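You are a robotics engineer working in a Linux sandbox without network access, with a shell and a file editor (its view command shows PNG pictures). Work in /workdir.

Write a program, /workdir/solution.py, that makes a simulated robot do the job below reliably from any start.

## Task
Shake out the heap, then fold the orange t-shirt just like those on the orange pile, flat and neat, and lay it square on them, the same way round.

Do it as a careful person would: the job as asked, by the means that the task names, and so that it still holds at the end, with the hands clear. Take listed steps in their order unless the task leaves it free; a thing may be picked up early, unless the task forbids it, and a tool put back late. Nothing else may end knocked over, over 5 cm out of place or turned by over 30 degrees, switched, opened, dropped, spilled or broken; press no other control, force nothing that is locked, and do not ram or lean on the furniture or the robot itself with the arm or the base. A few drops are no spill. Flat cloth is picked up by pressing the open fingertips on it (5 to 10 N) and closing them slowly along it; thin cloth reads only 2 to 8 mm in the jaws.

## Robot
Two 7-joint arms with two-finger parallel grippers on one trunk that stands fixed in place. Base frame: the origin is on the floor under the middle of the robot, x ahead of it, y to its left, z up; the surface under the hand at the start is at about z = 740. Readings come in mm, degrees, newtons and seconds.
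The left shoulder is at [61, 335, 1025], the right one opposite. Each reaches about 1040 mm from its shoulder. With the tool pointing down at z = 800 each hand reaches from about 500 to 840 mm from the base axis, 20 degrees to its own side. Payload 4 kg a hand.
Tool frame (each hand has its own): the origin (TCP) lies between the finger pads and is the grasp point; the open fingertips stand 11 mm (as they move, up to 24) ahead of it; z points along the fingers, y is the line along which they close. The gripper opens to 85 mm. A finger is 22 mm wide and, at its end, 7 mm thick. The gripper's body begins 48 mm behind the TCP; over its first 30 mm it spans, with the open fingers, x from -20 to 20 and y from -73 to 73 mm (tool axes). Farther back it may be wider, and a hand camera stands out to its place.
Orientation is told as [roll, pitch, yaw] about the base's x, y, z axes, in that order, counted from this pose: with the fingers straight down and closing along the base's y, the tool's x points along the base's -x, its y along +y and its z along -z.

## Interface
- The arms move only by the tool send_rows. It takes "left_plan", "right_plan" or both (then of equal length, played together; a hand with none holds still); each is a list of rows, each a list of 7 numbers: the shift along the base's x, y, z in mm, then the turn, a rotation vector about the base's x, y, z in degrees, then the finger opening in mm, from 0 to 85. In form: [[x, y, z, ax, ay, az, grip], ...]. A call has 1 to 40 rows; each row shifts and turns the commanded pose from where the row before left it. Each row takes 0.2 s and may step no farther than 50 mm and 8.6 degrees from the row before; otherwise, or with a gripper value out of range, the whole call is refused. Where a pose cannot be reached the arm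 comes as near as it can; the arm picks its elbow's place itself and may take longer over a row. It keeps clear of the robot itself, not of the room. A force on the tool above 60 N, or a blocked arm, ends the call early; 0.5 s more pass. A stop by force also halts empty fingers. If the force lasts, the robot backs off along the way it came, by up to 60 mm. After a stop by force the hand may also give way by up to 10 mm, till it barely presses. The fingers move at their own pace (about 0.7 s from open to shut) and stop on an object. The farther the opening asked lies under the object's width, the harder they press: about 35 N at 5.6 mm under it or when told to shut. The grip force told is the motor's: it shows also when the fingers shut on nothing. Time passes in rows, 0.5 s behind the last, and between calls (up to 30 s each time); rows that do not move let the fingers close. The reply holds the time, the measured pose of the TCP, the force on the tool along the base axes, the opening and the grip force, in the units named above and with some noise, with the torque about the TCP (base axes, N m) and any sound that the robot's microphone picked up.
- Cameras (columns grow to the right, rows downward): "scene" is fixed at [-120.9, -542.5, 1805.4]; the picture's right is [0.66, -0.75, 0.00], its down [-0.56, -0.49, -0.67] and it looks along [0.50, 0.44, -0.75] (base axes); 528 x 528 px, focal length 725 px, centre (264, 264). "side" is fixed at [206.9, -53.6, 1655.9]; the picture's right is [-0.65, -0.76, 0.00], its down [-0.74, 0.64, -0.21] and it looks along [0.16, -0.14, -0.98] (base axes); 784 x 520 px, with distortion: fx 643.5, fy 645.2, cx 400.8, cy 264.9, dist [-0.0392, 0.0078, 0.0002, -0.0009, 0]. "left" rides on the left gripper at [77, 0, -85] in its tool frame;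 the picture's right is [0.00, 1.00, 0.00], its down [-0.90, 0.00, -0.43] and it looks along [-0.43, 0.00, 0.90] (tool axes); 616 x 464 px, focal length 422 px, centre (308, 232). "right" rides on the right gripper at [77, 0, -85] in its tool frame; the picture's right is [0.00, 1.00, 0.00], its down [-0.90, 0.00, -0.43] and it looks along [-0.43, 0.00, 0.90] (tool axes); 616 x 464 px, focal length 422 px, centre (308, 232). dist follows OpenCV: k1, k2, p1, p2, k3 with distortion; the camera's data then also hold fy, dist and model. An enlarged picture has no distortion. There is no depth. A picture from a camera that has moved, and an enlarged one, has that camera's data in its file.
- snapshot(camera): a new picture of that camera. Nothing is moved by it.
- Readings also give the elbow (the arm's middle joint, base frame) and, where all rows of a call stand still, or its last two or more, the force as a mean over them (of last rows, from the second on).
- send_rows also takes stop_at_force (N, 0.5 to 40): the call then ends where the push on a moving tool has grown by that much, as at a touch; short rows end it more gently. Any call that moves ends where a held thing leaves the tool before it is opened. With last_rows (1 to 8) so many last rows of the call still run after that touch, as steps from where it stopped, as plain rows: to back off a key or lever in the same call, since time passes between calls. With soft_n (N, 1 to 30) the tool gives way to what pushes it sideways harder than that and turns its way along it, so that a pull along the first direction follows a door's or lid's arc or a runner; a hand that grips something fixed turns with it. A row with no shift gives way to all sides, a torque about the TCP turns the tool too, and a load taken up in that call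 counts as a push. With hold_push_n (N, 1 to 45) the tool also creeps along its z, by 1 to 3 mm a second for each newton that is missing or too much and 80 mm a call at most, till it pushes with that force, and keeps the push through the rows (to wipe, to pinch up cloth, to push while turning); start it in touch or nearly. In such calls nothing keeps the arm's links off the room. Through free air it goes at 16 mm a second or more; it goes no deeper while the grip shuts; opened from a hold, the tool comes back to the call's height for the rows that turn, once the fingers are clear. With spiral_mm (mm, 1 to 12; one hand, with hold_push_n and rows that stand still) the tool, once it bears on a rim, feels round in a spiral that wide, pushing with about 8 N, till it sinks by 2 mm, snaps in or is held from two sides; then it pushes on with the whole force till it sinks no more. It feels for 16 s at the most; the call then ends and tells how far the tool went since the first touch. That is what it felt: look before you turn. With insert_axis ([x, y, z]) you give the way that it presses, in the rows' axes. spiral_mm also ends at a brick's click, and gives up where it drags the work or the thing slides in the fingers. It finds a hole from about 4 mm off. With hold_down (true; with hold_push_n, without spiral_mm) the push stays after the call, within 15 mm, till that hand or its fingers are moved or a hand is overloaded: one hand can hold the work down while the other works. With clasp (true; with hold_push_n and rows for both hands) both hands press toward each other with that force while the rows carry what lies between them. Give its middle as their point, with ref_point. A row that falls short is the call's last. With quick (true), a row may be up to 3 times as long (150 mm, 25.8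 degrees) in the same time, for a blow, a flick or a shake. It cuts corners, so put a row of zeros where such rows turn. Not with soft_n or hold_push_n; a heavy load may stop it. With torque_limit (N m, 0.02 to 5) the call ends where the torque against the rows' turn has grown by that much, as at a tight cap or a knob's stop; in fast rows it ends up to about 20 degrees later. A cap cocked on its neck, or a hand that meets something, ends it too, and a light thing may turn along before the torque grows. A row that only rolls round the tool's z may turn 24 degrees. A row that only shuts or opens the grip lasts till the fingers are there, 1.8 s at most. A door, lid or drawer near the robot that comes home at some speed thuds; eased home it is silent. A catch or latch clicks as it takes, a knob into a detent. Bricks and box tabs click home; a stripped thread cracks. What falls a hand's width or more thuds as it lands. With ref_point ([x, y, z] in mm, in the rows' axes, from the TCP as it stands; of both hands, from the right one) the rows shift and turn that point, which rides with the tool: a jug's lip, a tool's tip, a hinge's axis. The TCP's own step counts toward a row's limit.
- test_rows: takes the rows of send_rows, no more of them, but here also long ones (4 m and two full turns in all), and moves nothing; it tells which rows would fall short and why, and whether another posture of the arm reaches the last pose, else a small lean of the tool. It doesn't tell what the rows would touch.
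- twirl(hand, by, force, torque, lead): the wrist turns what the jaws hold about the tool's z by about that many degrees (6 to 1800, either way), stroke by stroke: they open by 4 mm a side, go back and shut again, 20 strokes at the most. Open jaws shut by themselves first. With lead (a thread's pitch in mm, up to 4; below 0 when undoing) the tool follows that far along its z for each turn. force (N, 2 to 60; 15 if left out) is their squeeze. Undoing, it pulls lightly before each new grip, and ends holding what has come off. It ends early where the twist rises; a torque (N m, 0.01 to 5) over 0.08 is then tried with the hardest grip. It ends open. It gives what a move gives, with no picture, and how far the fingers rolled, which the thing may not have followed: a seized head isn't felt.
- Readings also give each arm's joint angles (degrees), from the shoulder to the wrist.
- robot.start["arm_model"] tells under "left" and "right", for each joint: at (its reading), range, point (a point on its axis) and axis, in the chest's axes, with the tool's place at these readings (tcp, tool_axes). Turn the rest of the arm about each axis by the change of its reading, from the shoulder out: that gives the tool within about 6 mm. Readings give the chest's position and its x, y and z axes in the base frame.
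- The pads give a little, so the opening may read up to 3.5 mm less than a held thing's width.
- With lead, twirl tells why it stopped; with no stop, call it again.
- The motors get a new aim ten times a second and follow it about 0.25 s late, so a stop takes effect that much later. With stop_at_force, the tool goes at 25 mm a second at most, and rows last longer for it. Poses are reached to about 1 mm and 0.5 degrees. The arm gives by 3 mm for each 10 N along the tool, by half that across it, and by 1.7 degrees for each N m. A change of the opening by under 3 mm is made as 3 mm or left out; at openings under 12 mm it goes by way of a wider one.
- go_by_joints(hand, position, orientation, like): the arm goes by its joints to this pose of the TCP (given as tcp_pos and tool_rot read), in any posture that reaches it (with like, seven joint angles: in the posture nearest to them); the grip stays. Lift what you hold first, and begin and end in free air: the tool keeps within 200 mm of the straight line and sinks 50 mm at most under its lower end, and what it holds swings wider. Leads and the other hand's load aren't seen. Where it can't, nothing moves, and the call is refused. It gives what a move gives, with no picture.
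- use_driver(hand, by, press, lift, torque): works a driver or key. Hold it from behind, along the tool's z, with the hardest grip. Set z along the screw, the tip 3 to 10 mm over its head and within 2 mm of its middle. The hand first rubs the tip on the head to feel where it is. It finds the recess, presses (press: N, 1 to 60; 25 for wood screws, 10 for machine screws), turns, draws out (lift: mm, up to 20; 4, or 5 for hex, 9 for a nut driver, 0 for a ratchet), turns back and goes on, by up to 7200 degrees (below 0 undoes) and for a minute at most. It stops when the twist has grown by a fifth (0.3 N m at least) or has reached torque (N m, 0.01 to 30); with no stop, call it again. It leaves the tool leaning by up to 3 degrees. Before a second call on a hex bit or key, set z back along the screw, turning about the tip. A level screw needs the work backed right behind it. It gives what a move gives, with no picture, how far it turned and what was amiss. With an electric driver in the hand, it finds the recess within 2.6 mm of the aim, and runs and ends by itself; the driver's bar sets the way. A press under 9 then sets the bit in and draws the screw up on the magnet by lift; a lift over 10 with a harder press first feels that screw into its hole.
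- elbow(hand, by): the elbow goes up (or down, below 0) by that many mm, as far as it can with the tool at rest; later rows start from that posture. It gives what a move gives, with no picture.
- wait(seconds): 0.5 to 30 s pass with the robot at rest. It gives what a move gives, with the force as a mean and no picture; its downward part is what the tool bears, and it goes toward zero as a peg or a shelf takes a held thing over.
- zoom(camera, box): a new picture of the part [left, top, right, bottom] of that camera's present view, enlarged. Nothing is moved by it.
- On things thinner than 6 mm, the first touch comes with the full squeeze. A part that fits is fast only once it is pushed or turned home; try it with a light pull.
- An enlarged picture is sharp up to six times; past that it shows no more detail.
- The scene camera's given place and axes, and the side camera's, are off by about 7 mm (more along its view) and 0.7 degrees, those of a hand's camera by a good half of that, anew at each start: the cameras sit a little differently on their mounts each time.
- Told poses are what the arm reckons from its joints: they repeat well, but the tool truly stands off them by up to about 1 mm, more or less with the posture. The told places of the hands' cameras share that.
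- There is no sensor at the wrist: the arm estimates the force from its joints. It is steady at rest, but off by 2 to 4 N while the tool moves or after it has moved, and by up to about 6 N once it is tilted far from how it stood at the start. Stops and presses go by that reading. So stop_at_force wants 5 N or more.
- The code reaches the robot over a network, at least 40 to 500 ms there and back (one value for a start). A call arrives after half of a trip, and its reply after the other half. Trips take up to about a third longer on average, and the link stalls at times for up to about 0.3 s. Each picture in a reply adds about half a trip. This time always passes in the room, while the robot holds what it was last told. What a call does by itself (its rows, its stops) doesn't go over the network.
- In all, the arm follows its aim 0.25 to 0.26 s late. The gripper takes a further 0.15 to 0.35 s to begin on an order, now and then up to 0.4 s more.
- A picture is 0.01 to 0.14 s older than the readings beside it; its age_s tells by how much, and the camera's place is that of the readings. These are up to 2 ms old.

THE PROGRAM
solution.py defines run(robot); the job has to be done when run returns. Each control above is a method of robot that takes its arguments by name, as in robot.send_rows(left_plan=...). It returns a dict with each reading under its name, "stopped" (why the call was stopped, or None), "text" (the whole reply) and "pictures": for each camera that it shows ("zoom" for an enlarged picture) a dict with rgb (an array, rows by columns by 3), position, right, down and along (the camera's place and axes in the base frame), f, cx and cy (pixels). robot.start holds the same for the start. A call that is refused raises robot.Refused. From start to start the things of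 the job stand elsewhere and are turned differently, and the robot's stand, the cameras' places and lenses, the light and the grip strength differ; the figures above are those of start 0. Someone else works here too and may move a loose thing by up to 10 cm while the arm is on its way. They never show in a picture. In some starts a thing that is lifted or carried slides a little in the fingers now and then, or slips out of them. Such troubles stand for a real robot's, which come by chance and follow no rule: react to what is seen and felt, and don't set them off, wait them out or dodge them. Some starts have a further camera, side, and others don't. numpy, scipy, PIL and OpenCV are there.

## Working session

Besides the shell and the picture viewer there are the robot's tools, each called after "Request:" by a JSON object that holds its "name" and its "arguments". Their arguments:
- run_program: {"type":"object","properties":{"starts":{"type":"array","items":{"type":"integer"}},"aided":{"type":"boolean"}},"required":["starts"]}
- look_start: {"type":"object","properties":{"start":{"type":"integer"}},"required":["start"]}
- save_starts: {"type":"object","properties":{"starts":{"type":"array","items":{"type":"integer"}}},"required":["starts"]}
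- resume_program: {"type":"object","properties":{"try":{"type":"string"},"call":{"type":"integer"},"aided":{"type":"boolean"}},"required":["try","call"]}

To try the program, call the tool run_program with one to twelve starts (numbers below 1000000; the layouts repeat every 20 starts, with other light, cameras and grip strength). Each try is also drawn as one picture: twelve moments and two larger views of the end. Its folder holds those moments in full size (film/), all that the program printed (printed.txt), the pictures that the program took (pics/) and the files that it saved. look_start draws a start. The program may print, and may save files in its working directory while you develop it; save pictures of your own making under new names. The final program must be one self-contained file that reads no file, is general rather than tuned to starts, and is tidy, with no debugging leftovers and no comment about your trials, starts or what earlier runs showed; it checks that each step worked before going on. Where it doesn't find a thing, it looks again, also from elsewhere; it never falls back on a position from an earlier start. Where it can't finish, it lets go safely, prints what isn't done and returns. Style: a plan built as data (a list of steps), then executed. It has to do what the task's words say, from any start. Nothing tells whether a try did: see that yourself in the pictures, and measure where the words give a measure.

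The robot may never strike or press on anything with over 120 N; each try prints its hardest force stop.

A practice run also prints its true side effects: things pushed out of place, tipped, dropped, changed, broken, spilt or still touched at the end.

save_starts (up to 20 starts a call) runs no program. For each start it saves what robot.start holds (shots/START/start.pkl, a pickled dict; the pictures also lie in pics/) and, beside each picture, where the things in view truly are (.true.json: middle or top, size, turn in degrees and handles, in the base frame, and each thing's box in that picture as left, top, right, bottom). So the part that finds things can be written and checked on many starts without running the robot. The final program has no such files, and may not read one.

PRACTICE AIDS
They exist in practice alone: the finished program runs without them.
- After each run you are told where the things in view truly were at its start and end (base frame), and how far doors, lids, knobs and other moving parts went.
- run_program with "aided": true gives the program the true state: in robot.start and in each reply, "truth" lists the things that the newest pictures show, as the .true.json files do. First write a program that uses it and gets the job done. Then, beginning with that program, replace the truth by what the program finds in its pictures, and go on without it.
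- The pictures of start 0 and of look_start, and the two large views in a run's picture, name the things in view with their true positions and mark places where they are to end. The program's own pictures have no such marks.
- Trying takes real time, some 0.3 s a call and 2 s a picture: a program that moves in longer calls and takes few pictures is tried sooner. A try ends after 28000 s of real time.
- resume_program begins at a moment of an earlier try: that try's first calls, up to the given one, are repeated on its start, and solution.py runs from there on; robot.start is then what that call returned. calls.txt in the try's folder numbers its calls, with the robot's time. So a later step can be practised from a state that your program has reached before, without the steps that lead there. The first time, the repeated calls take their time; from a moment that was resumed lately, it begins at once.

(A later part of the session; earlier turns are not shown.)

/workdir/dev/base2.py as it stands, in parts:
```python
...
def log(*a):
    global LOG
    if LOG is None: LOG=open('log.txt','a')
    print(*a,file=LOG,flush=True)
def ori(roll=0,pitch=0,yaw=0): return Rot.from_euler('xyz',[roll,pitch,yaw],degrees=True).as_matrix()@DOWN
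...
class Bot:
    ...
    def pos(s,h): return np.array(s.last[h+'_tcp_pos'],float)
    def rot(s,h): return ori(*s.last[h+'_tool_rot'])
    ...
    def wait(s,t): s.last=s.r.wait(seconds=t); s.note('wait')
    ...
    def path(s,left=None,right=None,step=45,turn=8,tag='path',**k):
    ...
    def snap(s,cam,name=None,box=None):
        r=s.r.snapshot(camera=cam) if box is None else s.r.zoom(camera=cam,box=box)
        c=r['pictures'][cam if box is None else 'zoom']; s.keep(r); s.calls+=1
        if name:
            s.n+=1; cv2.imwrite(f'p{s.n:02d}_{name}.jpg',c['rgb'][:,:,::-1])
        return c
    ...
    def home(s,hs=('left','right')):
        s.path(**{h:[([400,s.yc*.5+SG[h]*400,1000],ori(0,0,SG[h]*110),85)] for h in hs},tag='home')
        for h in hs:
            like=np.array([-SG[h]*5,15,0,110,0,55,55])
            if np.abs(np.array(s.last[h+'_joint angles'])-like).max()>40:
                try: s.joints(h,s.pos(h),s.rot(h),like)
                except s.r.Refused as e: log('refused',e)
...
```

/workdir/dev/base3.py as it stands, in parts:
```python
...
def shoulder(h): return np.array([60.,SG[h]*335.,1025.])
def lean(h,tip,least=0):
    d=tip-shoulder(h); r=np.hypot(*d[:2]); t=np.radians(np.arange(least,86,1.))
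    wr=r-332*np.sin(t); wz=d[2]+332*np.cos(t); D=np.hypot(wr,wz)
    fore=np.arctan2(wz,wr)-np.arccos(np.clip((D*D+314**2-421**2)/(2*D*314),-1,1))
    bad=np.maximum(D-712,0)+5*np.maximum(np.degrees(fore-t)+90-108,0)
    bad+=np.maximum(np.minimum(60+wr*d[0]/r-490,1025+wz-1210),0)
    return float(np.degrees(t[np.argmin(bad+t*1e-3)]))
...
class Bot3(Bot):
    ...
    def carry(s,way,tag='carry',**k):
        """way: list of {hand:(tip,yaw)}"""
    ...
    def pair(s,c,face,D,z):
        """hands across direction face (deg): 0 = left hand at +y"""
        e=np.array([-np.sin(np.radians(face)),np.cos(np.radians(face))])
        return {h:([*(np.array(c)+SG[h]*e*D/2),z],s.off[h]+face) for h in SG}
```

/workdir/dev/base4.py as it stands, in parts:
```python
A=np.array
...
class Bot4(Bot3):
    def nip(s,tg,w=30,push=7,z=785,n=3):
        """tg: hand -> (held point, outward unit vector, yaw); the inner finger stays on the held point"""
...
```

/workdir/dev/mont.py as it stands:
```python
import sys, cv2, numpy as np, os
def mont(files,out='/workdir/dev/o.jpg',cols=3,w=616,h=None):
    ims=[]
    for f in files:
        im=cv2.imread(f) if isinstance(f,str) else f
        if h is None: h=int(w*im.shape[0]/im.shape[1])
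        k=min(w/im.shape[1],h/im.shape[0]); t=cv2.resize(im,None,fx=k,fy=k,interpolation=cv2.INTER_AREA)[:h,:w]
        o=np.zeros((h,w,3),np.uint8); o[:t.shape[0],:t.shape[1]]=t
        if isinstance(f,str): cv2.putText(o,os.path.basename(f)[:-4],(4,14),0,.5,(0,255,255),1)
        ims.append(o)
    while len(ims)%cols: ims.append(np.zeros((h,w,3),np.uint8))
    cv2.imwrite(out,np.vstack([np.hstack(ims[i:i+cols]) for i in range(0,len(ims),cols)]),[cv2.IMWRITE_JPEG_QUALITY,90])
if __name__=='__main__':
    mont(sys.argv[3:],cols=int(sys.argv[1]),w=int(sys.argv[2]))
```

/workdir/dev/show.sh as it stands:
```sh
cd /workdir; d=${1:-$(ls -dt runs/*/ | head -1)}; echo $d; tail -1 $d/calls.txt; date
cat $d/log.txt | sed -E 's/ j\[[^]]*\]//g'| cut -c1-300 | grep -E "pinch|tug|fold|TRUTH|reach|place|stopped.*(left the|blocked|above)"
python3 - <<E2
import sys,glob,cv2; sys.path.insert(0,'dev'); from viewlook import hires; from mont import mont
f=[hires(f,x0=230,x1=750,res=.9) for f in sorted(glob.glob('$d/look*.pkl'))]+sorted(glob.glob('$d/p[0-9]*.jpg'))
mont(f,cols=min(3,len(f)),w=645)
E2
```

View /workdir/start0/pics/000_scene.png

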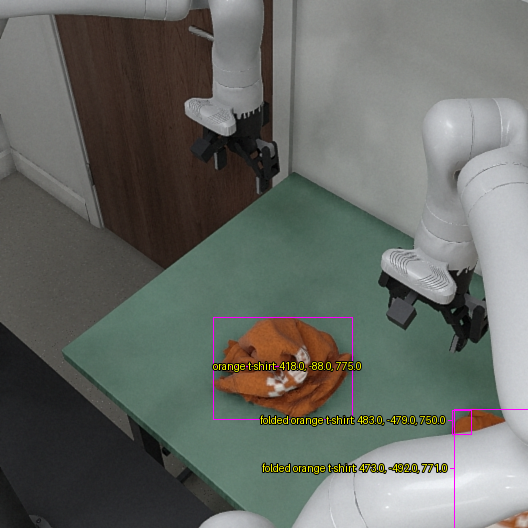

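```bash
cd /workdir; bash dev/show.sh runs/009_start1; cat dev/e3.py dev/e4.py dev/e5.py dev/e6.py; ls runs/010_start1 runs/010_start1/*/ | head -60
```

```text
runs/009_start1
211 399.5 s send_rows
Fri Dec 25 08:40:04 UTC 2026
#3 place slide t=384.4 real=32  | r [480.5, -7.6, 758.3] [   0    0 -134] F[-1.1, 2.3, 5.8] w85.7 
TRUTH slid call=15 {'own_corners': [[545.0, 65.0, 750.0], [574.0, -55.0, 752.0], [493.0, 15.0, 749.0], [500.0, -9.0, 745.0]], 'neck': [583.0, -11.0, 746.0], 'lies_open': 0.26, 'top_z': 785.0, 'corners': [[364.0, 97.0, 759.0], [372.0, -113.0, 753.0], [581.0, -104.0, 742.0], [583.0, 80.0, 774.0]]}
def run(robot):
    b=Bot(robot)
    c0=np.array(b.truth['centre']); b.yc=yc=round((c0[1]+28)/50)*50
    b.home()
    C=b.look('heap')
    cen=C.mean(0); p=C[np.argmax(np.linalg.norm(C-cen,axis=1))]
    b.one(b.inside(p),p-cen)
    done=[]
    for i in range(6):
        C=b.look(f's{i}')
        K=np.array(b.truth['own_corners'])[:,:2]
        ex=[np.linalg.norm(C-k,axis=1).min()<18 and np.sort(np.linalg.norm(K-k,axis=1))[1]>45 for k in K]
        print(i,b.truth['lies_open'],end=' ')
        if b.truth['lies_open']>.93 or i==5: break
        if ex[0] and ex[1] and np.linalg.norm(K[0]-K[1])>140 and done[-1:]!=['hem']: p,q=K[0],K[1]; t='hem'
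        elif ex[2] and ex[3] and np.linalg.norm(K[2]-K[3])>140 and done[-1:]!=['sl']: p,q=K[2],K[3]; t='sl'
        else:
            Hh=cv2.convexHull(C.astype('f4'))[:,0]; D=np.linalg.norm(Hh[:,None]-Hh,axis=2)
            if done[-1:]==['far']:
                D=D*(np.minimum(Hh[:,None,0],Hh[None,:,0])<620)*(np.maximum(Hh[:,None,0],Hh[None,:,0])<660)+D*.01
            i,j=np.unravel_index(D.argmax(),D.shape); p,q=Hh[i],Hh[j]; t='far'
        done.append(t); print(t,end='; '); log('ACTION',t,p,q)
        b.two(b.inside(p),b.inside(q))
def run(robot):
    b=Bot3(robot); b.yc=yc=0
    A,B=np.array([608.,208]),np.array([424.,-2]); D=np.linalg.norm(A-B); f=ang(A-B)-90
    b.off=dict(left=90,right=-90)
    b.pinch(dict(left=(A,90+f),right=(B,-90+f)),w=30)
    D=282
    b.carry([b.pair((A+B)/2,f,D,830),b.pair([480,60],-60,D,1100),b.pair([490,100],-90,D,1250)])
    b.shake(SG,1)
    b.snap('scene','hang'); b.snap('side','hang'); log(b.truth)
    b.carry([b.pair([490,330],-90,D,1240),b.pair([490,220],-90,D,1160),b.pair([490,50],-90,D,1000),b.pair([490,-130],-90,D,810),b.pair([490,-200],-90,D,750)],tag='lay')
    b.release(SG)
    b.home()
    b.look('flat')
def K(b): return np.array(b.truth['own_corners']+[b.truth['neck']])[:,:2]
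def tug(b,tg,to):
    b.pinch(tg,w=30)
    b.carry([{h:([*tg[h][0],760],tg[h][1]) for h in tg},{h:([*to[h],757],tg[h][1]) for h in tg},{h:([*to[h],748],tg[h][1]) for h in tg}],step=15,tag='tug')
    b.release(tg); b.home()
def run(robot):
    b=Bot3(robot); b.yc=yc=0
    b.snap('side')
    A=np.array
    tug(b,dict(left=(A([632.,192]),0),right=(A([343.,180]),-180)),dict(left=[637,196],right=[322,194]))
    tug(b,dict(left=(A([280.,-118]),180),right=(A([708.,-128]),0)),dict(left=[232,-140],right=[727,-140]))
    b.look('flat')
def run(robot):
    b=Bot4(robot); b.yc=yc=0
    X=A([1.,0]); Y=A([0,1.])
    tg=dict(left=(A([622.,197]),X,90),right=(A([722.,-135]),X,-90))
    b.nip(tg); b.fold(tg,A([586.,0]),X); b.release(tg); b.home(); b.look('far')
    tg=dict(left=(A([342.,190]),-X,90),right=(A([250.,-130]),-X,-90))
    b.nip(tg); b.fold(tg,A([378.,0]),-X,z1=760); b.release(tg); b.home(); b.look('near')
runs/010_start1:
calls.txt
film
film.png
log.txt
p01_held.jpg
p02_held.jpg
p03_over.jpg
p04_pile.jpg
p05_pileside.jpg
pics
printed.txt
solution.py

runs/010_start1/film/:
00_370s.png
01_370s.png
02_392s.png
03_392s.png
04_414s.png
05_414s.png
06_415s.png
07_415s.png
08_420s.png
09_420s.png
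10_439s.png
11_439s.png

runs/010_start1/pics/:
262_side.json
262_side.png
263_scene.json
263_scene.png
265_scene.json
265_scene.png
271_right.json
271_right.png
273_zoom.json
273_zoom.png
```

View /workdir/dev/o.jpg

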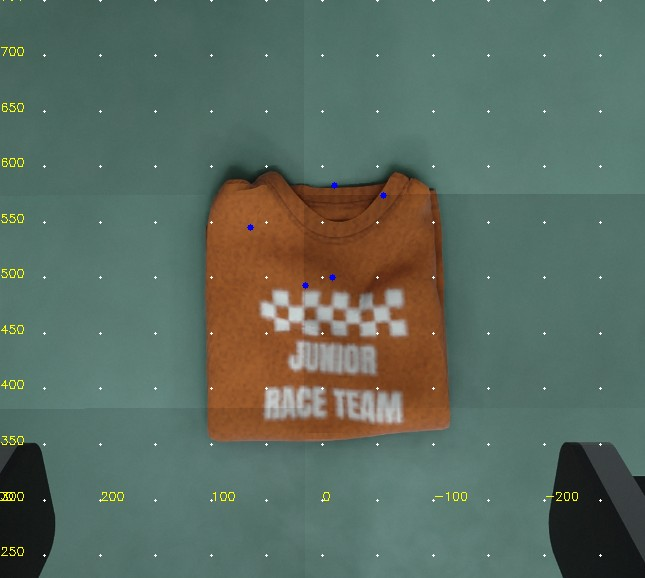

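```bash
cd /workdir; python3 dev/mont.py 3 640 runs/010_start1/p0*.jpg runs/010_start1/film/11_439s.png; cat runs/010_start1/log.txt | sed -E 's/ j\[[^]]*\]//g' | cut -c1-330; cat shots/0/pics/*left*.true.json | head -80
```

```text
#1 above t=406.2 real=3  | l [570.9, 77.1, 786.0] [ 0  0 90] F[-0.5, -1.3, -0.6] w45.1 | r [571.2, -79.4, 786.1] [ 0  0 90] F[-2.0, -1.0, -2.6] w45.1 
#2 touch t=408.0 real=9 stopped in row 5 (left hand): the force on the tool changed by as much | l [571.6, 77.1, 771.1] [ 0  0 90] F[-1.1, -0.6, 2.5] w45.6 | r [571.8, -79.4, 771.0] [ 0  0 90] F[-1.1, -1.0, 1.1] w45.6 
#3 pinch t=410.8 real=23  | l [550.7, 76.8, 772.2] [ 0  0 90] F[-1.8, -1.1, 6.8] w4.0 | r [551.6, -79.4, 771.4] [ 0 -1 90] F[-0.1, -0.3, 6.9] w4.8 
#4 place lift t=414.2 real=38  | l [399.5, 50.0, 1047.6] [ 0  0 90] F[-0.1, -1.4, -1.0] w4.0 | r [398.8, -109.0, 1046.8] [ 0  1 90] F[-1.8, -0.2, -3.4] w4.4 
#7 place over t=419.3 real=59  | l [255.4, -385.4, 1051.1] [ -1  21 103] F[-2.1, 0.8, 1.5] w4.0 | r [293.6, -546.1, 1050.8] [  0   0 103] F[-0.9, -0.4, -0.2] w4.4 
#9 place lay t=423.8 real=81  | l [459.2, -340.4, 818.1] [ -4  14 102] F[-3.0, -0.7, 1.3] w4.0 | r [498.5, -499.2, 818.7] [  0   0 103] F[-2.7, -0.5, -1.3] w4.4 
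#10 open t=425.1 real=86  | l [459.1, -340.3, 816.6] [ -4  14 103] F[-1.4, -0.7, 0.0] w30.0 | r [498.3, -499.2, 818.9] [  0   0 103] F[-2.1, -0.6, -1.7] w30.4 
#11 rise t=427.1 real=92  | l [446.9, -319.8, 993.2] [ -4  14 103] F[-2.3, -1.2, 0.5] w30.0 | r [497.7, -499.3, 999.3] [  0   0 103] F[-1.7, 0.2, -1.3] w30.4 
#12 home t=431.8 real=93  | l [399.2, 400.2, 1001.4] [  0   0 110] F[-1.7, -0.6, 0.0] w85.3 | r [401.8, -400.7, 998.7] [   0    0 -110] F[-1.1, -1.4, -1.5] w85.3 
#13 path t=434.5 real=94  | r [419.7, -439.2, 1000.0] [  0  25 180] F[1.0, 1.3, -0.4] w85.3 
TRUTH {'name': 'orange t-shirt', 'centre': [377.0, -444.0, 793.0], 'corners': [[246.0, -370.0, 759.0], [317.0, -581.0, 802.0], [529.0, -508.0, 804.0], [490.0, -332.0, 800.0]], 'top_z': 825.0, 'own_corners': [[396.0, -348.0, 784.0], [502.0, -475.0, 791.0], [387.0, -413.0, 803.0], [409.0, -446.0, 790.0]], 'lies_open': 0.31, 'neck'
#15 path t=438.2 real=96  | r [419.4, -229.9, 830.5] [  0 -35 -90] F[-0.2, 2.3, -0.7] w85.3 
{"time_s": 0.0, "things": [{"name": "orange t-shirt", "centre": [418.0, -88.0, 775.0], "corners": [[320.0, -22.0, 750.0], [380.0, -173.0, 750.0], [527.0, -155.0, 744.0], [447.0, 12.0, 746.0]], "top_z": 868.0, "own_corners": [[499.0, -92.0, 742.0], [423.0, -111.0, 741.0], [401.0, 10.0, 741.0], [479.0, -161.0, 743.0]], "lies_open": 0.17, "neck": [327.0, -35.0, 741.0], "box": [0, 0, 187, 129]}, {"name": "folded orange t-shirt", "centre": [473.0, -492.0, 771.0], "size": [215.0, 244.0, 21.0], "yaw": -75.0, "tilt": 0, "foot_top_z": [761.0, 781.0]}, {"name": "folded orange t-shirt", "centre": [483.0, -479.0, 750.0], "size": [215.0, 244.0, 21.0], "yaw": -77.0, "tilt": 0, "foot_top_z": [738.0, 762.0]}]}
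```

View /workdir/dev/o.jpg

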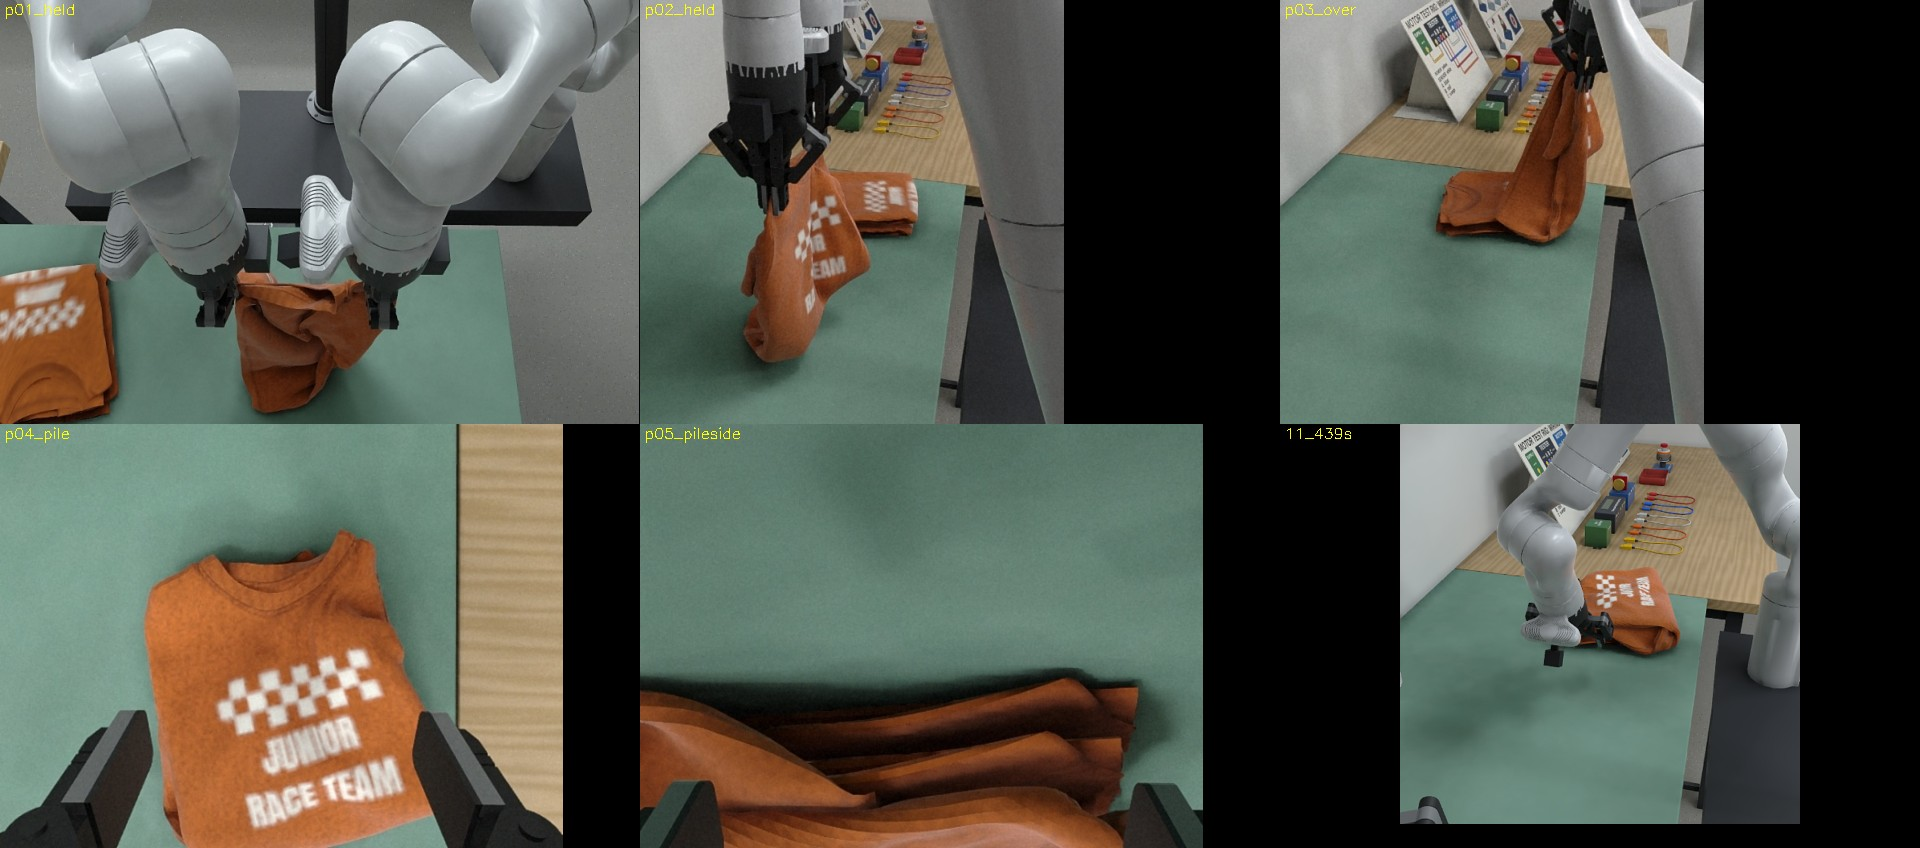

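```bash
cd /workdir; cat > dev/base5.py <<'E'
def pileview(b,c):
    b.home()
    b.path(right=[([c[0],c[1],1080],ori(0,25,-180),85)]); b.snap('right','pile'); log('TRUTH',b.truth)
    b.path(right=[([c[0],c[1]+260,900],ori(0,-20,-90))]); b.snap('right','pileside',[58,20,558,400])
def letgo(b,hs,w=30):
    b.path(**{h:[(None,None,w)] for h in hs},tag='open')
    b.path(**{h:[(b.pos(h)-50*b.rot(h)[:,2]+[0,0,20],None,w,4),(b.pos(h)-90*b.rot(h)[:,2]+[0,0,90],None,w)] for h in hs},tag='rise')
PC=A([404.,-440]); PF=13; PE=A([np.cos(np.radians(PF)),np.sin(np.radians(PF))])
X=A([1.,0]); Y=A([0,1.])
E
cat > dev/e10.py <<'E'
def run(robot):
    b=Bot4(robot); b.yc=yc=0
    tg=dict(left=(A([505.,76]),X,90),right=(A([505.,-82]),X,-270))
    b.nip(tg,w=45,push=9)
    b.off=dict(left=90,right=-270); D=158
    c,f,e=PC,PF,PE; R=150
    b.carry([b.pair([490,0],0,D,840),b.pair([440,0],0,D,920),b.pair([400,-30],0,D,1000)],step=30,tag='place lift')
    b.snap('scene','held')
    s0=33-R-15
    b.carry([b.pair(c+e*s0,f,D,1000)],step=30,tag='place over')
    b.snap('scene','over')
    b.carry([b.pair(c+e*(s0+(R+15)*u),f,D,792+R*v) for u,v in((0.02,1.1),(.25,.95),(.6,.62),(.88,.25),(1,0.02))],step=20,tag='place lay')
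    letgo(b,tg,45); pileview(b,c)
E
cat > dev/e11.py <<'E'
def run(robot):
    b=Bot4(robot); b.yc=yc=0
    tg=dict(left=(A([405.,76]),-X,90),right=(A([405.,-84]),-X,-270))
    b.nip(tg,w=45,push=9)
    b.off=dict(left=90,right=-270); D=160
    c,f,e=PC,PF,PE; R=190
    b.carry([b.pair([420,0],0,D,840),b.pair([480,0],0,D,950),b.pair([520,-30],0,D,1030)],step=30,tag='place lift')
    b.snap('scene','held')
    s1=-72; s0=s1+R+15
    b.carry([b.pair(c+e*s0,f,D,1030)],step=30,tag='place over')
    b.snap('scene','over')
    b.carry([b.pair(c+e*(s0-(R+15)*u),f,D,792+R*v) for u,v in((0.02,1.1),(.25,.95),(.6,.62),(.88,.25),(1,0.02))],step=20,tag='place lay')
    letgo(b,tg,45); pileview(b,c)
E
cat > dev/e12.py <<'E'
def run(robot):
    b=Bot4(robot); b.yc=yc=0
    tg=dict(left=(A([560.,-197]),-Y,180),right=(A([402.,-205]),-Y,0))
    b.nip(tg)
    b.off=dict(left=270,right=90); D=160
    b.carry([b.pair([481,-170],-90,D,850),b.pair([481,-30],-90,D,1060),b.pair([481,50],-90,D,1270)],step=35,tag='place lift')
    b.snap('scene','held'); b.snap('side','held'); log('TRUTH',b.truth)
    b.wait(2); b.snap('scene','held')
E
B="dev/base2.py dev/base3.py dev/base4.py dev/base5.py"; cat $B dev/e10.py > solution.py
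```

```text
(no output)
```

Request:
{"name": "resume_program", "arguments": {"try": "009_start1", "call": 211, "aided": true}}

```text
start 1: the program ran to its end; ended at 439 s after 15 calls; force stops 0; side effects: none; picture: runs/011_start1/film.png
truly, at the start (base frame, mm): orange t-shirt middle [417.0, -16.0, 777.0], its own corners (two of the hem, then the upper outer ends) [[405.0, 52.0, 742.0], [435.0, 8.0, 742.0], [427.0, -127.0, 741.0], [354.0, -2.0, 745.0]], the middle of its top edge [410.0, -50.0, 797.0], 16% lying open; folded orange t-shirt middle [404.0, -440.0, 771.0], turned -77.0 degrees; folded orange t-shirt middle [415.0, -427.0, 750.0], turned -80.0 degrees
truly, at the end (base frame, mm): orange t-shirt middle [381.0, -447.0, 799.0], its own corners (two of the hem, then the upper outer ends) [[427.0, -371.0, 791.0], [441.0, -497.0, 792.0], [392.0, -423.0, 803.0], [406.0, -447.0, 800.0]], the middle of its top edge [437.0, -445.0, 788.0], 24% lying open; folded orange t-shirt middle [404.0, -440.0, 771.0], turned -77.0 degrees; folded orange t-shirt middle [415.0, -427.0, 750.0], turned -80.0 degrees
```

```bash
cd /workdir; B="dev/base2.py dev/base3.py dev/base4.py dev/base5.py"; cat $B dev/e11.py > solution.py
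```

```text
(no output)
```

Request:
{"name": "resume_program", "arguments": {"try": "009_start1", "call": 211, "aided": true}}

```text
start 1: the program ran to its end; ended at 437 s after 15 calls; force stops 0; side effects: none; picture: runs/012_start1/film.png
truly, at the start (base frame, mm): orange t-shirt middle [417.0, -16.0, 777.0], its own corners (two of the hem, then the upper outer ends) [[405.0, 52.0, 742.0], [435.0, 8.0, 742.0], [427.0, -127.0, 741.0], [354.0, -2.0, 745.0]], the middle of its top edge [410.0, -50.0, 797.0], 16% lying open; folded orange t-shirt middle [404.0, -440.0, 771.0], turned -77.0 degrees; folded orange t-shirt middle [415.0, -427.0, 750.0], turned -80.0 degrees
truly, at the end (base frame, mm): orange t-shirt middle [412.0, -440.0, 795.0], its own corners (two of the hem, then the upper outer ends) [[466.0, -390.0, 788.0], [541.0, -492.0, 784.0], [441.0, -415.0, 793.0], [438.0, -434.0, 786.0]], the middle of its top edge [523.0, -421.0, 781.0], 28% lying open; folded orange t-shirt middle [404.0, -440.0, 771.0], turned -77.0 degrees; folded orange t-shirt middle [415.0, -427.0, 750.0], turned -80.0 degrees
```

```bash
cd /workdir; python3 dev/mont.py 4 480 runs/011_start1/p0*.jpg runs/012_start1/p0*.jpg; for r in 011 012; do grep -E "pinch|TRUTH|lay" runs/${r}_start1/log.txt | sed -E 's/ j\[[^]]*\]//g' | cut -c1-400; done
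```

```text
#3 pinch t=409.4 real=22  | l [506.7, 74.4, 773.4] [-1  0 90] F[-0.6, -0.6, 11.1] w7.6 | r [508.6, -80.7, 772.1] [ 0  0 90] F[1.6, -0.2, 10.1] w6.7 
#8 place lay t=421.6 real=81  | l [415.5, -352.1, 818.9] [ -3  13 103] F[-2.4, -0.8, 3.1] w6.7 | r [453.4, -511.0, 821.1] [  0   0 103] F[-4.4, 1.6, 9.5] w6.3 
TRUTH {'name': 'orange t-shirt', 'centre': [381.0, -447.0, 799.0], 'corners': [[261.0, -370.0, 793.0], [313.0, -577.0, 797.0], [483.0, -514.0, 786.0], [463.0, -343.0, 795.0]], 'top_z': 828.0, 'own_corners': [[427.0, -371.0, 791.0], [441.0, -497.0, 792.0], [392.0, -423.0, 803.0], [406.0, -447.0, 800.0]], 'lies_open': 0.24, 'neck': [437.0, -445.0, 788.0]}
#3 pinch t=410.0 real=21  | l [405.8, 73.6, 772.4] [-1  0 90] F[-2.8, -1.7, 10.8] w8.8 | r [407.0, -82.1, 771.4] [ 0  0 90] F[1.0, 0.4, 6.4] w7.6 
#8 place lay t=421.9 real=77  | l [314.9, -373.9, 820.3] [ -2  10 103] F[-0.8, -2.1, 2.4] w8.4 | r [351.7, -533.9, 817.9] [  0   0 103] F[0.2, 1.8, 1.6] w7.1 
TRUTH {'name': 'orange t-shirt', 'centre': [412.0, -440.0, 795.0], 'corners': [[290.0, -359.0, 801.0], [339.0, -565.0, 793.0], [537.0, -521.0, 774.0], [498.0, -321.0, 802.0]], 'top_z': 820.0, 'own_corners': [[466.0, -390.0, 788.0], [541.0, -492.0, 784.0], [441.0, -415.0, 793.0], [438.0, -434.0, 786.0]], 'lies_open': 0.28, 'neck': [523.0, -421.0, 781.0]}
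```

View /workdir/dev/o.jpg

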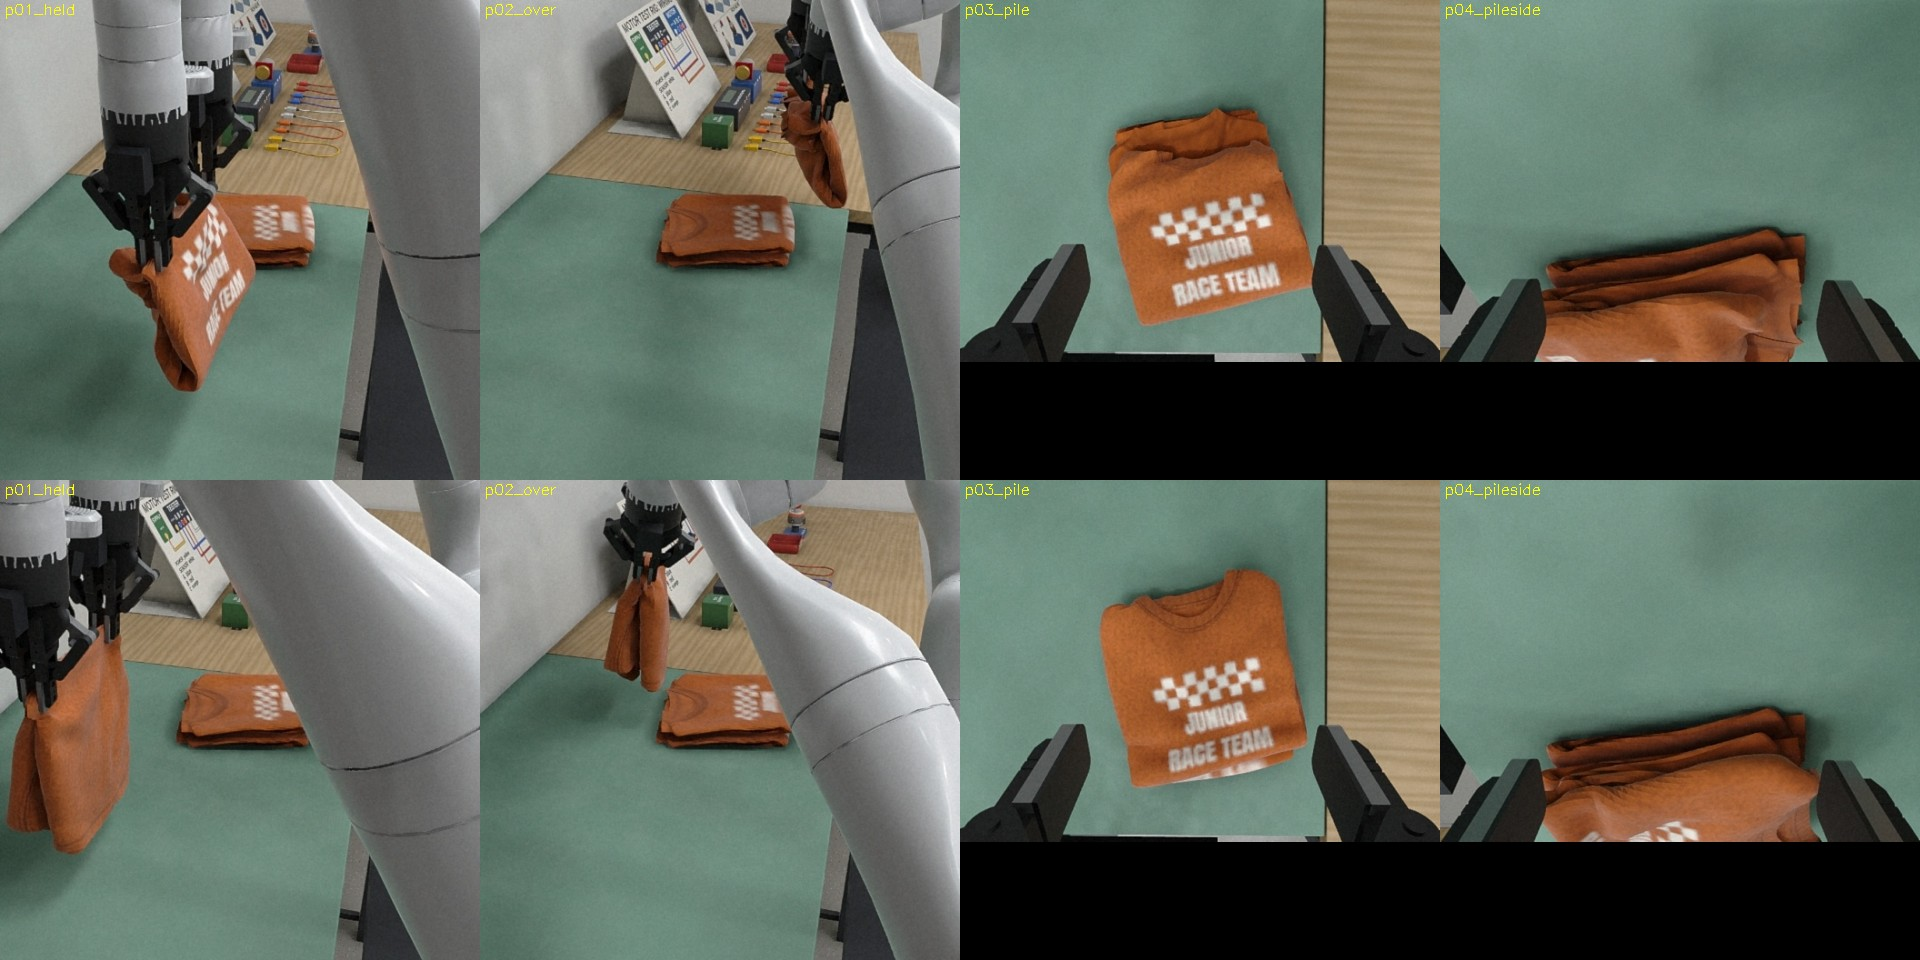

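```bash
cd /workdir; python3 dev/mont.py 2 900 runs/012_start1/p03*.jpg runs/012_start1/film/09*.png runs/012_start1/film/11*.png runs/012_start1/p04*.jpg; python3 - <<'E'
import json,glob,numpy as np,sys
sys.path.insert(0,'dev')
exec(open('dev/base2.py').read()); exec(open('dev/base3.py').read())
for s in range(20):
    T={}
    for f in glob.glob(f'shots/{s}/pics/*.true.json'):
        for t in json.load(open(f))['things']:
            if t['name']=='folded orange t-shirt' and t['centre'][2]>765: T['p']=t
            if t['name']=='orange t-shirt': T['s']=t
    if 'p' not in T: print(s,'none'); continue
    c=np.array(T['p']['centre'][:2]); f=T['p']['yaw']+90; e=np.array([np.cos(np.radians(f)),np.sin(np.radians(f))]); n=np.array([-e[1],e[0]])
    a=np.r_[c+e*125+n*85,1000]; b=np.r_[c-e*100+n*85,795]; r=np.r_[c-e*100-n*85,795]
    print(s,c,f,T['s']['centre'][:2],'L far',round(np.hypot(*(a-shoulder('left'))[:2])),lean('left',a),'L near',round(np.hypot(*(b-shoulder('left'))[:2])),lean('left',b),'R near',round(np.hypot(*(r-shoulder('right'))[:2])),lean('right',r))
E
```

```text
0 [ 473. -492.] 15.0 [418.0, -88.0] L far 877 39.0 L near 825 21.0 R near 430 0.0
1 [ 404. -440.] 13.0 [417.0, -16.0] L far 800 26.0 L near 750 8.0 R near 339 0.0
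2 [ 376. -553.] 8.0 [436.0, -118.0] L far 895 42.0 L near 843 24.000000000000004 R near 390 0.0
3 [ 425. -543.] 21.0 [417.0, -116.0] L far 879 39.0 L near 869 29.000000000000004 R near 442 0.0
4 [ 513. -468.] 5.0 [436.0, -18.0] L far 909 44.0 L near 805 18.0 R near 426 0.0
5 [ 368. -464.] 10.0 [436.0, -18.0] L far 809 27.0 L near 758 10.0 R near 321 0.0
6 [ 442. -454.] -9.0 [436.0, -18.0] L far 891 41.0 L near 750 8.0 R near 329 0.0
7 [ 518. -438.] -12.0 [437.0, -40.0] L far 933 51.0 L near 768 11.0 R near 380 0.0
8 [ 466. -461.] 2.0 [417.0, -16.0] L far 882 40.0 L near 776 13.0 R near 376 0.0
9 [ 441. -547.] -6.0 [437.0, -140.0] L far 960 54.0 L near 839 24.000000000000004 R near 395 0.0
10 [ 380. -457.] -5.0 [417.0, -16.0] L far 849 34.0 L near 735 6.000000000000001 R near 291 0.0
11 [ 498. -453.] 14.0 [418.0, -38.0] L far 864 36.0 L near 797 16.0 R near 426 0.0
12 [ 383. -469.] 5.0 [418.0, -38.0] L far 834 32.0 L near 759 10.0 R near 324 0.0
13 [ 443. -455.] 4.0 [418.0, -38.0] L far 858 36.0 L near 764 11.0 R near 358 0.0
14 [ 425. -556.] 0.0 [417.0, -116.0] L far 943 51.0 L near 848 25.0 R near 405 0.0
15 [ 490. -550.] 2.0 [417.0, -116.0] L far 968 56.0 L near 868 29.000000000000004 R near 451 0.0
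16 [ 519. -448.] 14.0 [417.0, -16.0] L far 873 38.0 L near 801 17.0 R near 441 0.0
17 [ 399. -465.] -1.0 [437.0, -40.0] L far 855 35.0 L near 753 9.0 R near 319 0.0
18 [ 367. -577.] 2.0 [418.0, -138.0] L far 928 48.00000000000001 L near 855 27.0 R near 392 0.0
19 [ 491. -449.] -8.0 [417.0, -16.0] L far 914 45.0 L near 767 11.0 R near 369 0.0
```

View /workdir/dev/o.jpg

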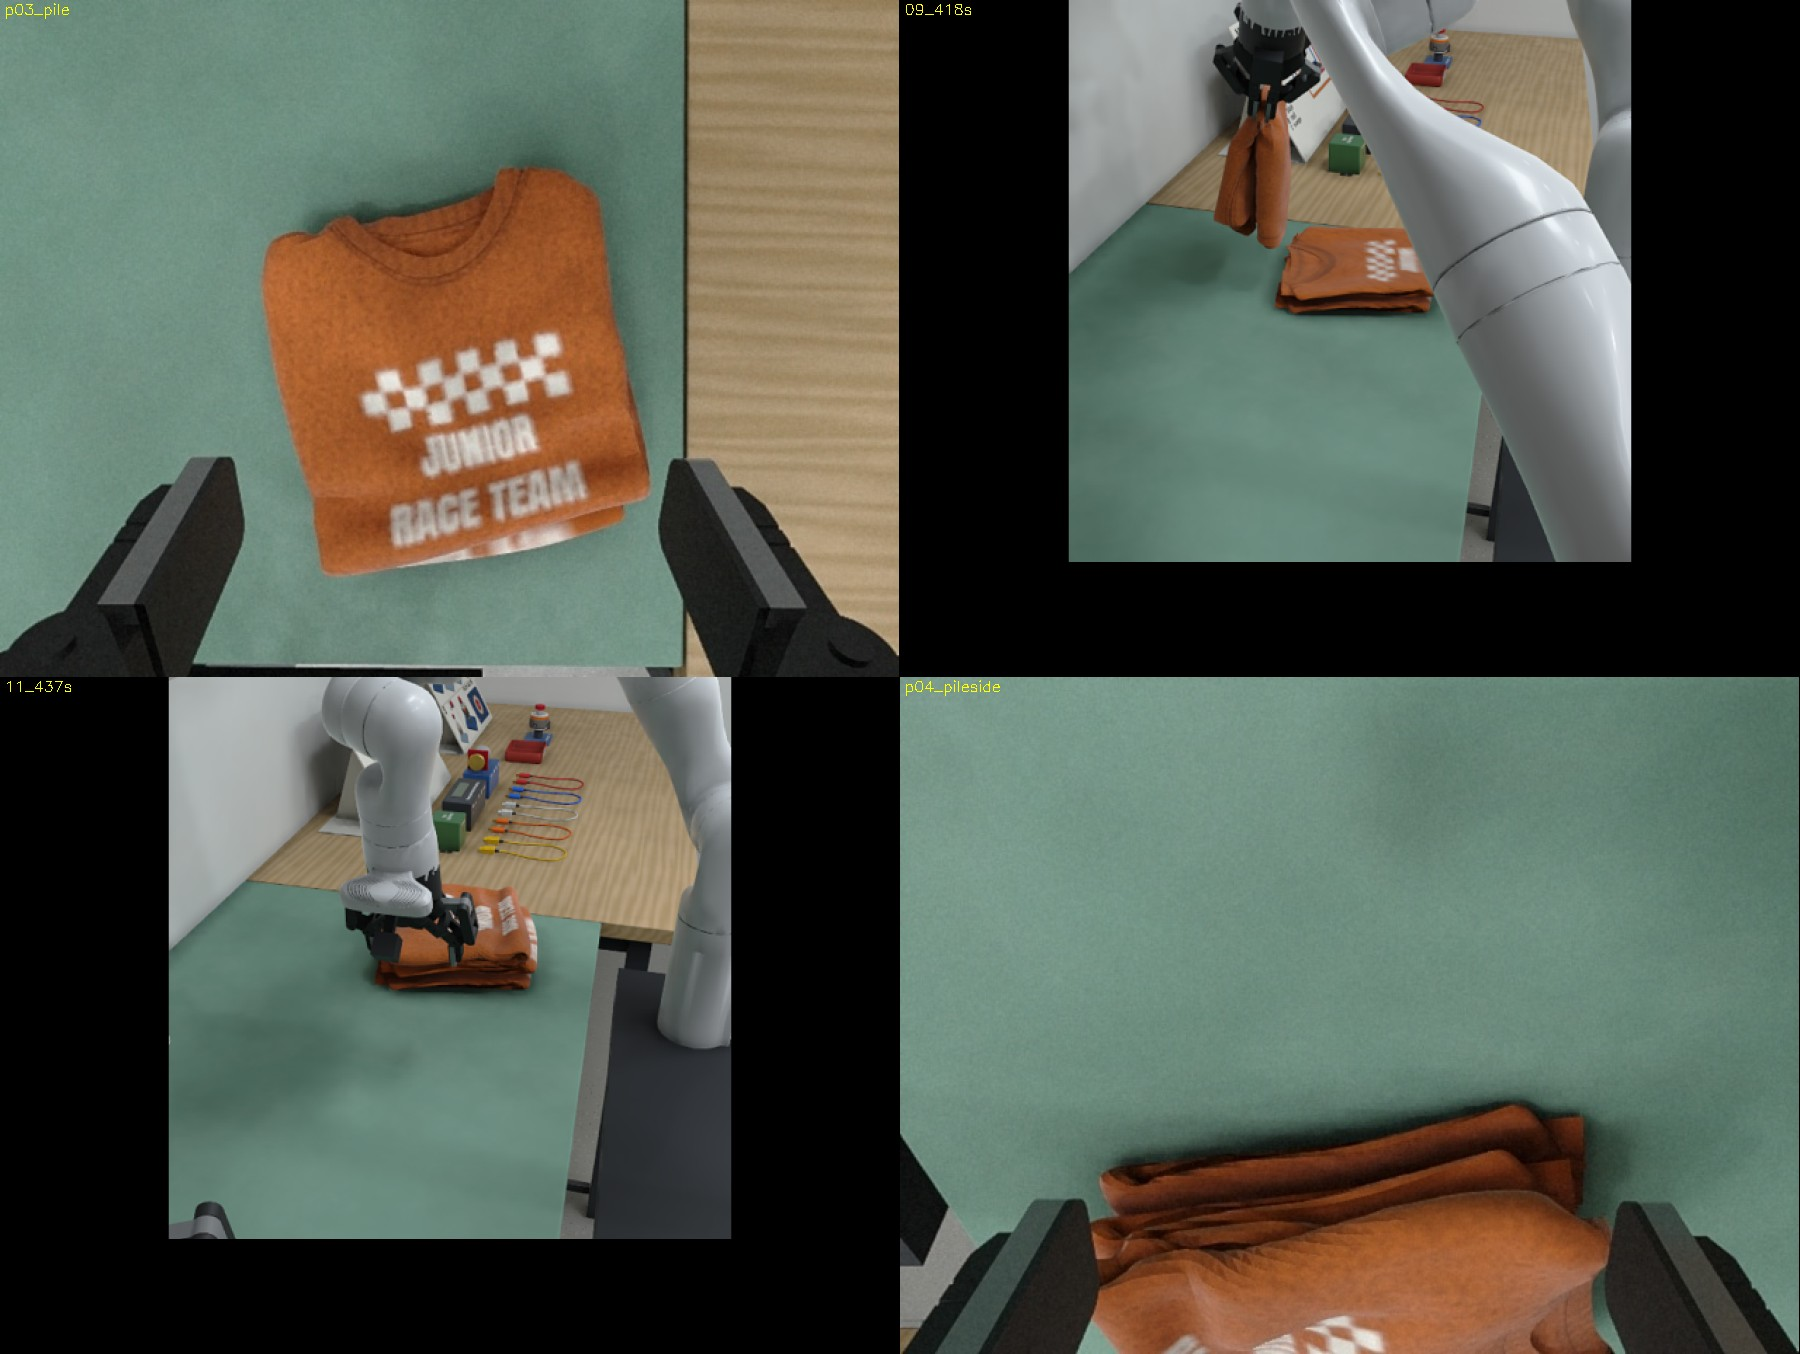

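```bash
cd /workdir; cat > dev/e13.py <<'E'
def run(robot):
    b=Bot4(robot); b.yc=yc=0
    tg=dict(left=(A([383.,78]),-X,90),right=(A([392.,-84]),-X,-270))
    b.nip(tg,w=45,push=8)
    b.off=dict(left=90,right=-270); D=162
    c,f,e=PC,PF,PE; R=208
    b.carry([b.pair([400,0],0,D,840),b.pair([470,0],0,D,950),b.pair([520,-30],0,D,1050)],step=30,tag='place lift')
    b.snap('scene','held')
    s1=-95; s0=s1+R+5
    b.carry([b.pair(c+e*s0,f,D,1050)],step=30,tag='place over')
    b.snap('scene','over')
    b.carry([b.pair(c+e*(s0-(R+5)*u),f,D,792+R*v) for u,v in((0.02,1.1),(.25,.95),(.6,.62),(.88,.25),(1,0.02))],step=20,tag='place lay')
    b.snap('scene','down')
    letgo(b,tg,45); pileview(b,c)
E
B="dev/base2.py dev/base3.py dev/base4.py dev/base5.py"; cat $B dev/e13.py > solution.py
python3 - <<'E'
import glob,sys,re; sys.path.insert(0,'dev'); from mont import mont
import cv2
ds=sorted(glob.glob('runs/004_start*'),key=lambda s:int(s.split('start')[1]))
for part,dd in enumerate((ds[:6],ds[6:])):
    F=[]
    for d in dd:
        f=sorted(glob.glob(d+'/top*.jpg'))[1:]
        ims=[cv2.imread(x) for x in f][:6]
        ims+= [ims[0]*0]*(6-len(ims)); F+=ims
        print(d,open(d+'/printed.txt').read()[:150].replace('\n',' '))
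    mont(F,out=f'dev/o{part}.jpg',cols=6,w=325)
E
```

```text
runs/004_start0 0 0.31 hem; 1 0.32 far; 2 0.47 sl; 3 0.32 far; 4 0.33 sl; 5 0.34 
runs/004_start1 0 0.28 sl; 1 0.55 far; 2 0.65 sl; 3 0.76 hem; 4 0.73 sl; 5 0.73 
runs/004_start2 0 0.18 far; 1 0.31 hem; 2 0.41 far; 3 0.59 sl; 4 0.74 hem; 5 0.7 
runs/004_start3 0 0.2 far; 1 0.48 sl; 2 0.3 far; 3 0.63 hem; 4 0.21 far; 5 0.21 
runs/004_start4 0 0.34 sl; 1 0.74 hem; 2 0.72 sl; 3 0.73 hem; 4 0.73 sl; 5 0.25 
runs/004_start7 0 0.24 far; 1 0.29 far; 2 0.34 far; 3 0.56 far; 4 0.75 sl; 5 0.72 
runs/004_start8 0 0.27 far; 1 0.53 hem; 2 0.27 far; 3 0.27 hem; 4 0.46 far; 5 0.54 
runs/004_start9 0 0.2 far; 1 0.54 sl; 2 0.74 hem; 3 0.84 sl; 4 0.74 hem; 5 0.79 
runs/004_start11 0 0.35 sl; 1 0.78 hem; 2 0.69 sl; 3 0.71 hem; 4 0.67 sl; Traceback (most recent call last):   File "<frozen runpy>", line 203, in _run_module_as_main 
runs/004_start14 0 0.18 far; 1 0.51 hem; 2 0.38 far; 3 0.4 far; 4 0.79 hem; 5 0.79 
runs/004_start17 0 0.25 far; 1 0.66 hem; 2 0.67 far; 3 0.58 far; 4 0.81 sl; 5 0.77 
runs/004_start18 0 0.19 far; 1 0.57 far; 2 0.51 hem; 3 0.66 sl; 4 0.71 hem; 5 0.67 
```

Request:
{"name": "resume_program", "arguments": {"try": "009_start1", "call": 211, "aided": true}}

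```text
start 1: the program ran to its end; ended at 440 s after 16 calls; force stops 0; side effects: none; picture: runs/013_start1/film.png
truly, at the start (base frame, mm): orange t-shirt middle [417.0, -16.0, 777.0], its own corners (two of the hem, then the upper outer ends) [[405.0, 52.0, 742.0], [435.0, 8.0, 742.0], [427.0, -127.0, 741.0], [354.0, -2.0, 745.0]], the middle of its top edge [410.0, -50.0, 797.0], 16% lying open; folded orange t-shirt middle [404.0, -440.0, 771.0], turned -77.0 degrees; folded orange t-shirt middle [415.0, -427.0, 750.0], turned -80.0 degrees
truly, at the end (base frame, mm): orange t-shirt middle [396.0, -449.0, 796.0], its own corners (two of the hem, then the upper outer ends) [[456.0, -384.0, 798.0], [508.0, -515.0, 788.0], [435.0, -426.0, 797.0], [428.0, -442.0, 788.0]], the middle of its top edge [511.0, -436.0, 783.0], 29% lying open; folded orange t-shirt middle [404.0, -440.0, 771.0], turned -77.0 degrees; folded orange t-shirt middle [415.0, -427.0, 750.0], turned -80.0 degrees
```

```bash
cd /workdir; python3 dev/mont.py 3 600 runs/013_start1/p0*.jpg runs/013_start1/film/11*; for r in 013; do grep -E "pinch|TRUTH|lay" runs/${r}_start1/log.txt | sed -E 's/ j\[[^]]*\]//g' | cut -c1-400; done
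```

```text
#3 pinch t=409.3 real=18  | l [383.1, 76.8, 772.9] [ 0  0 90] F[-1.9, -2.2, 7.8] w5.2 | r [391.8, -82.1, 771.7] [ 0  0 90] F[-3.5, -1.2, 6.9] w6.1 
#8 place lay t=422.1 real=102  | l [293.4, -379.1, 820.6] [ -1   9 103] F[0.7, -0.7, 6.1] w4.8 | r [329.6, -540.9, 819.7] [  0   0 103] F[0.3, 0.9, 3.4] w5.7 
TRUTH {'name': 'orange t-shirt', 'centre': [396.0, -449.0, 796.0], 'corners': [[284.0, -370.0, 804.0], [317.0, -571.0, 807.0], [533.0, -520.0, 800.0], [496.0, -336.0, 798.0]], 'top_z': 819.0, 'own_corners': [[456.0, -384.0, 798.0], [508.0, -515.0, 788.0], [435.0, -426.0, 797.0], [428.0, -442.0, 788.0]], 'lies_open': 0.29, 'neck': [511.0, -436.0, 783.0]}
```

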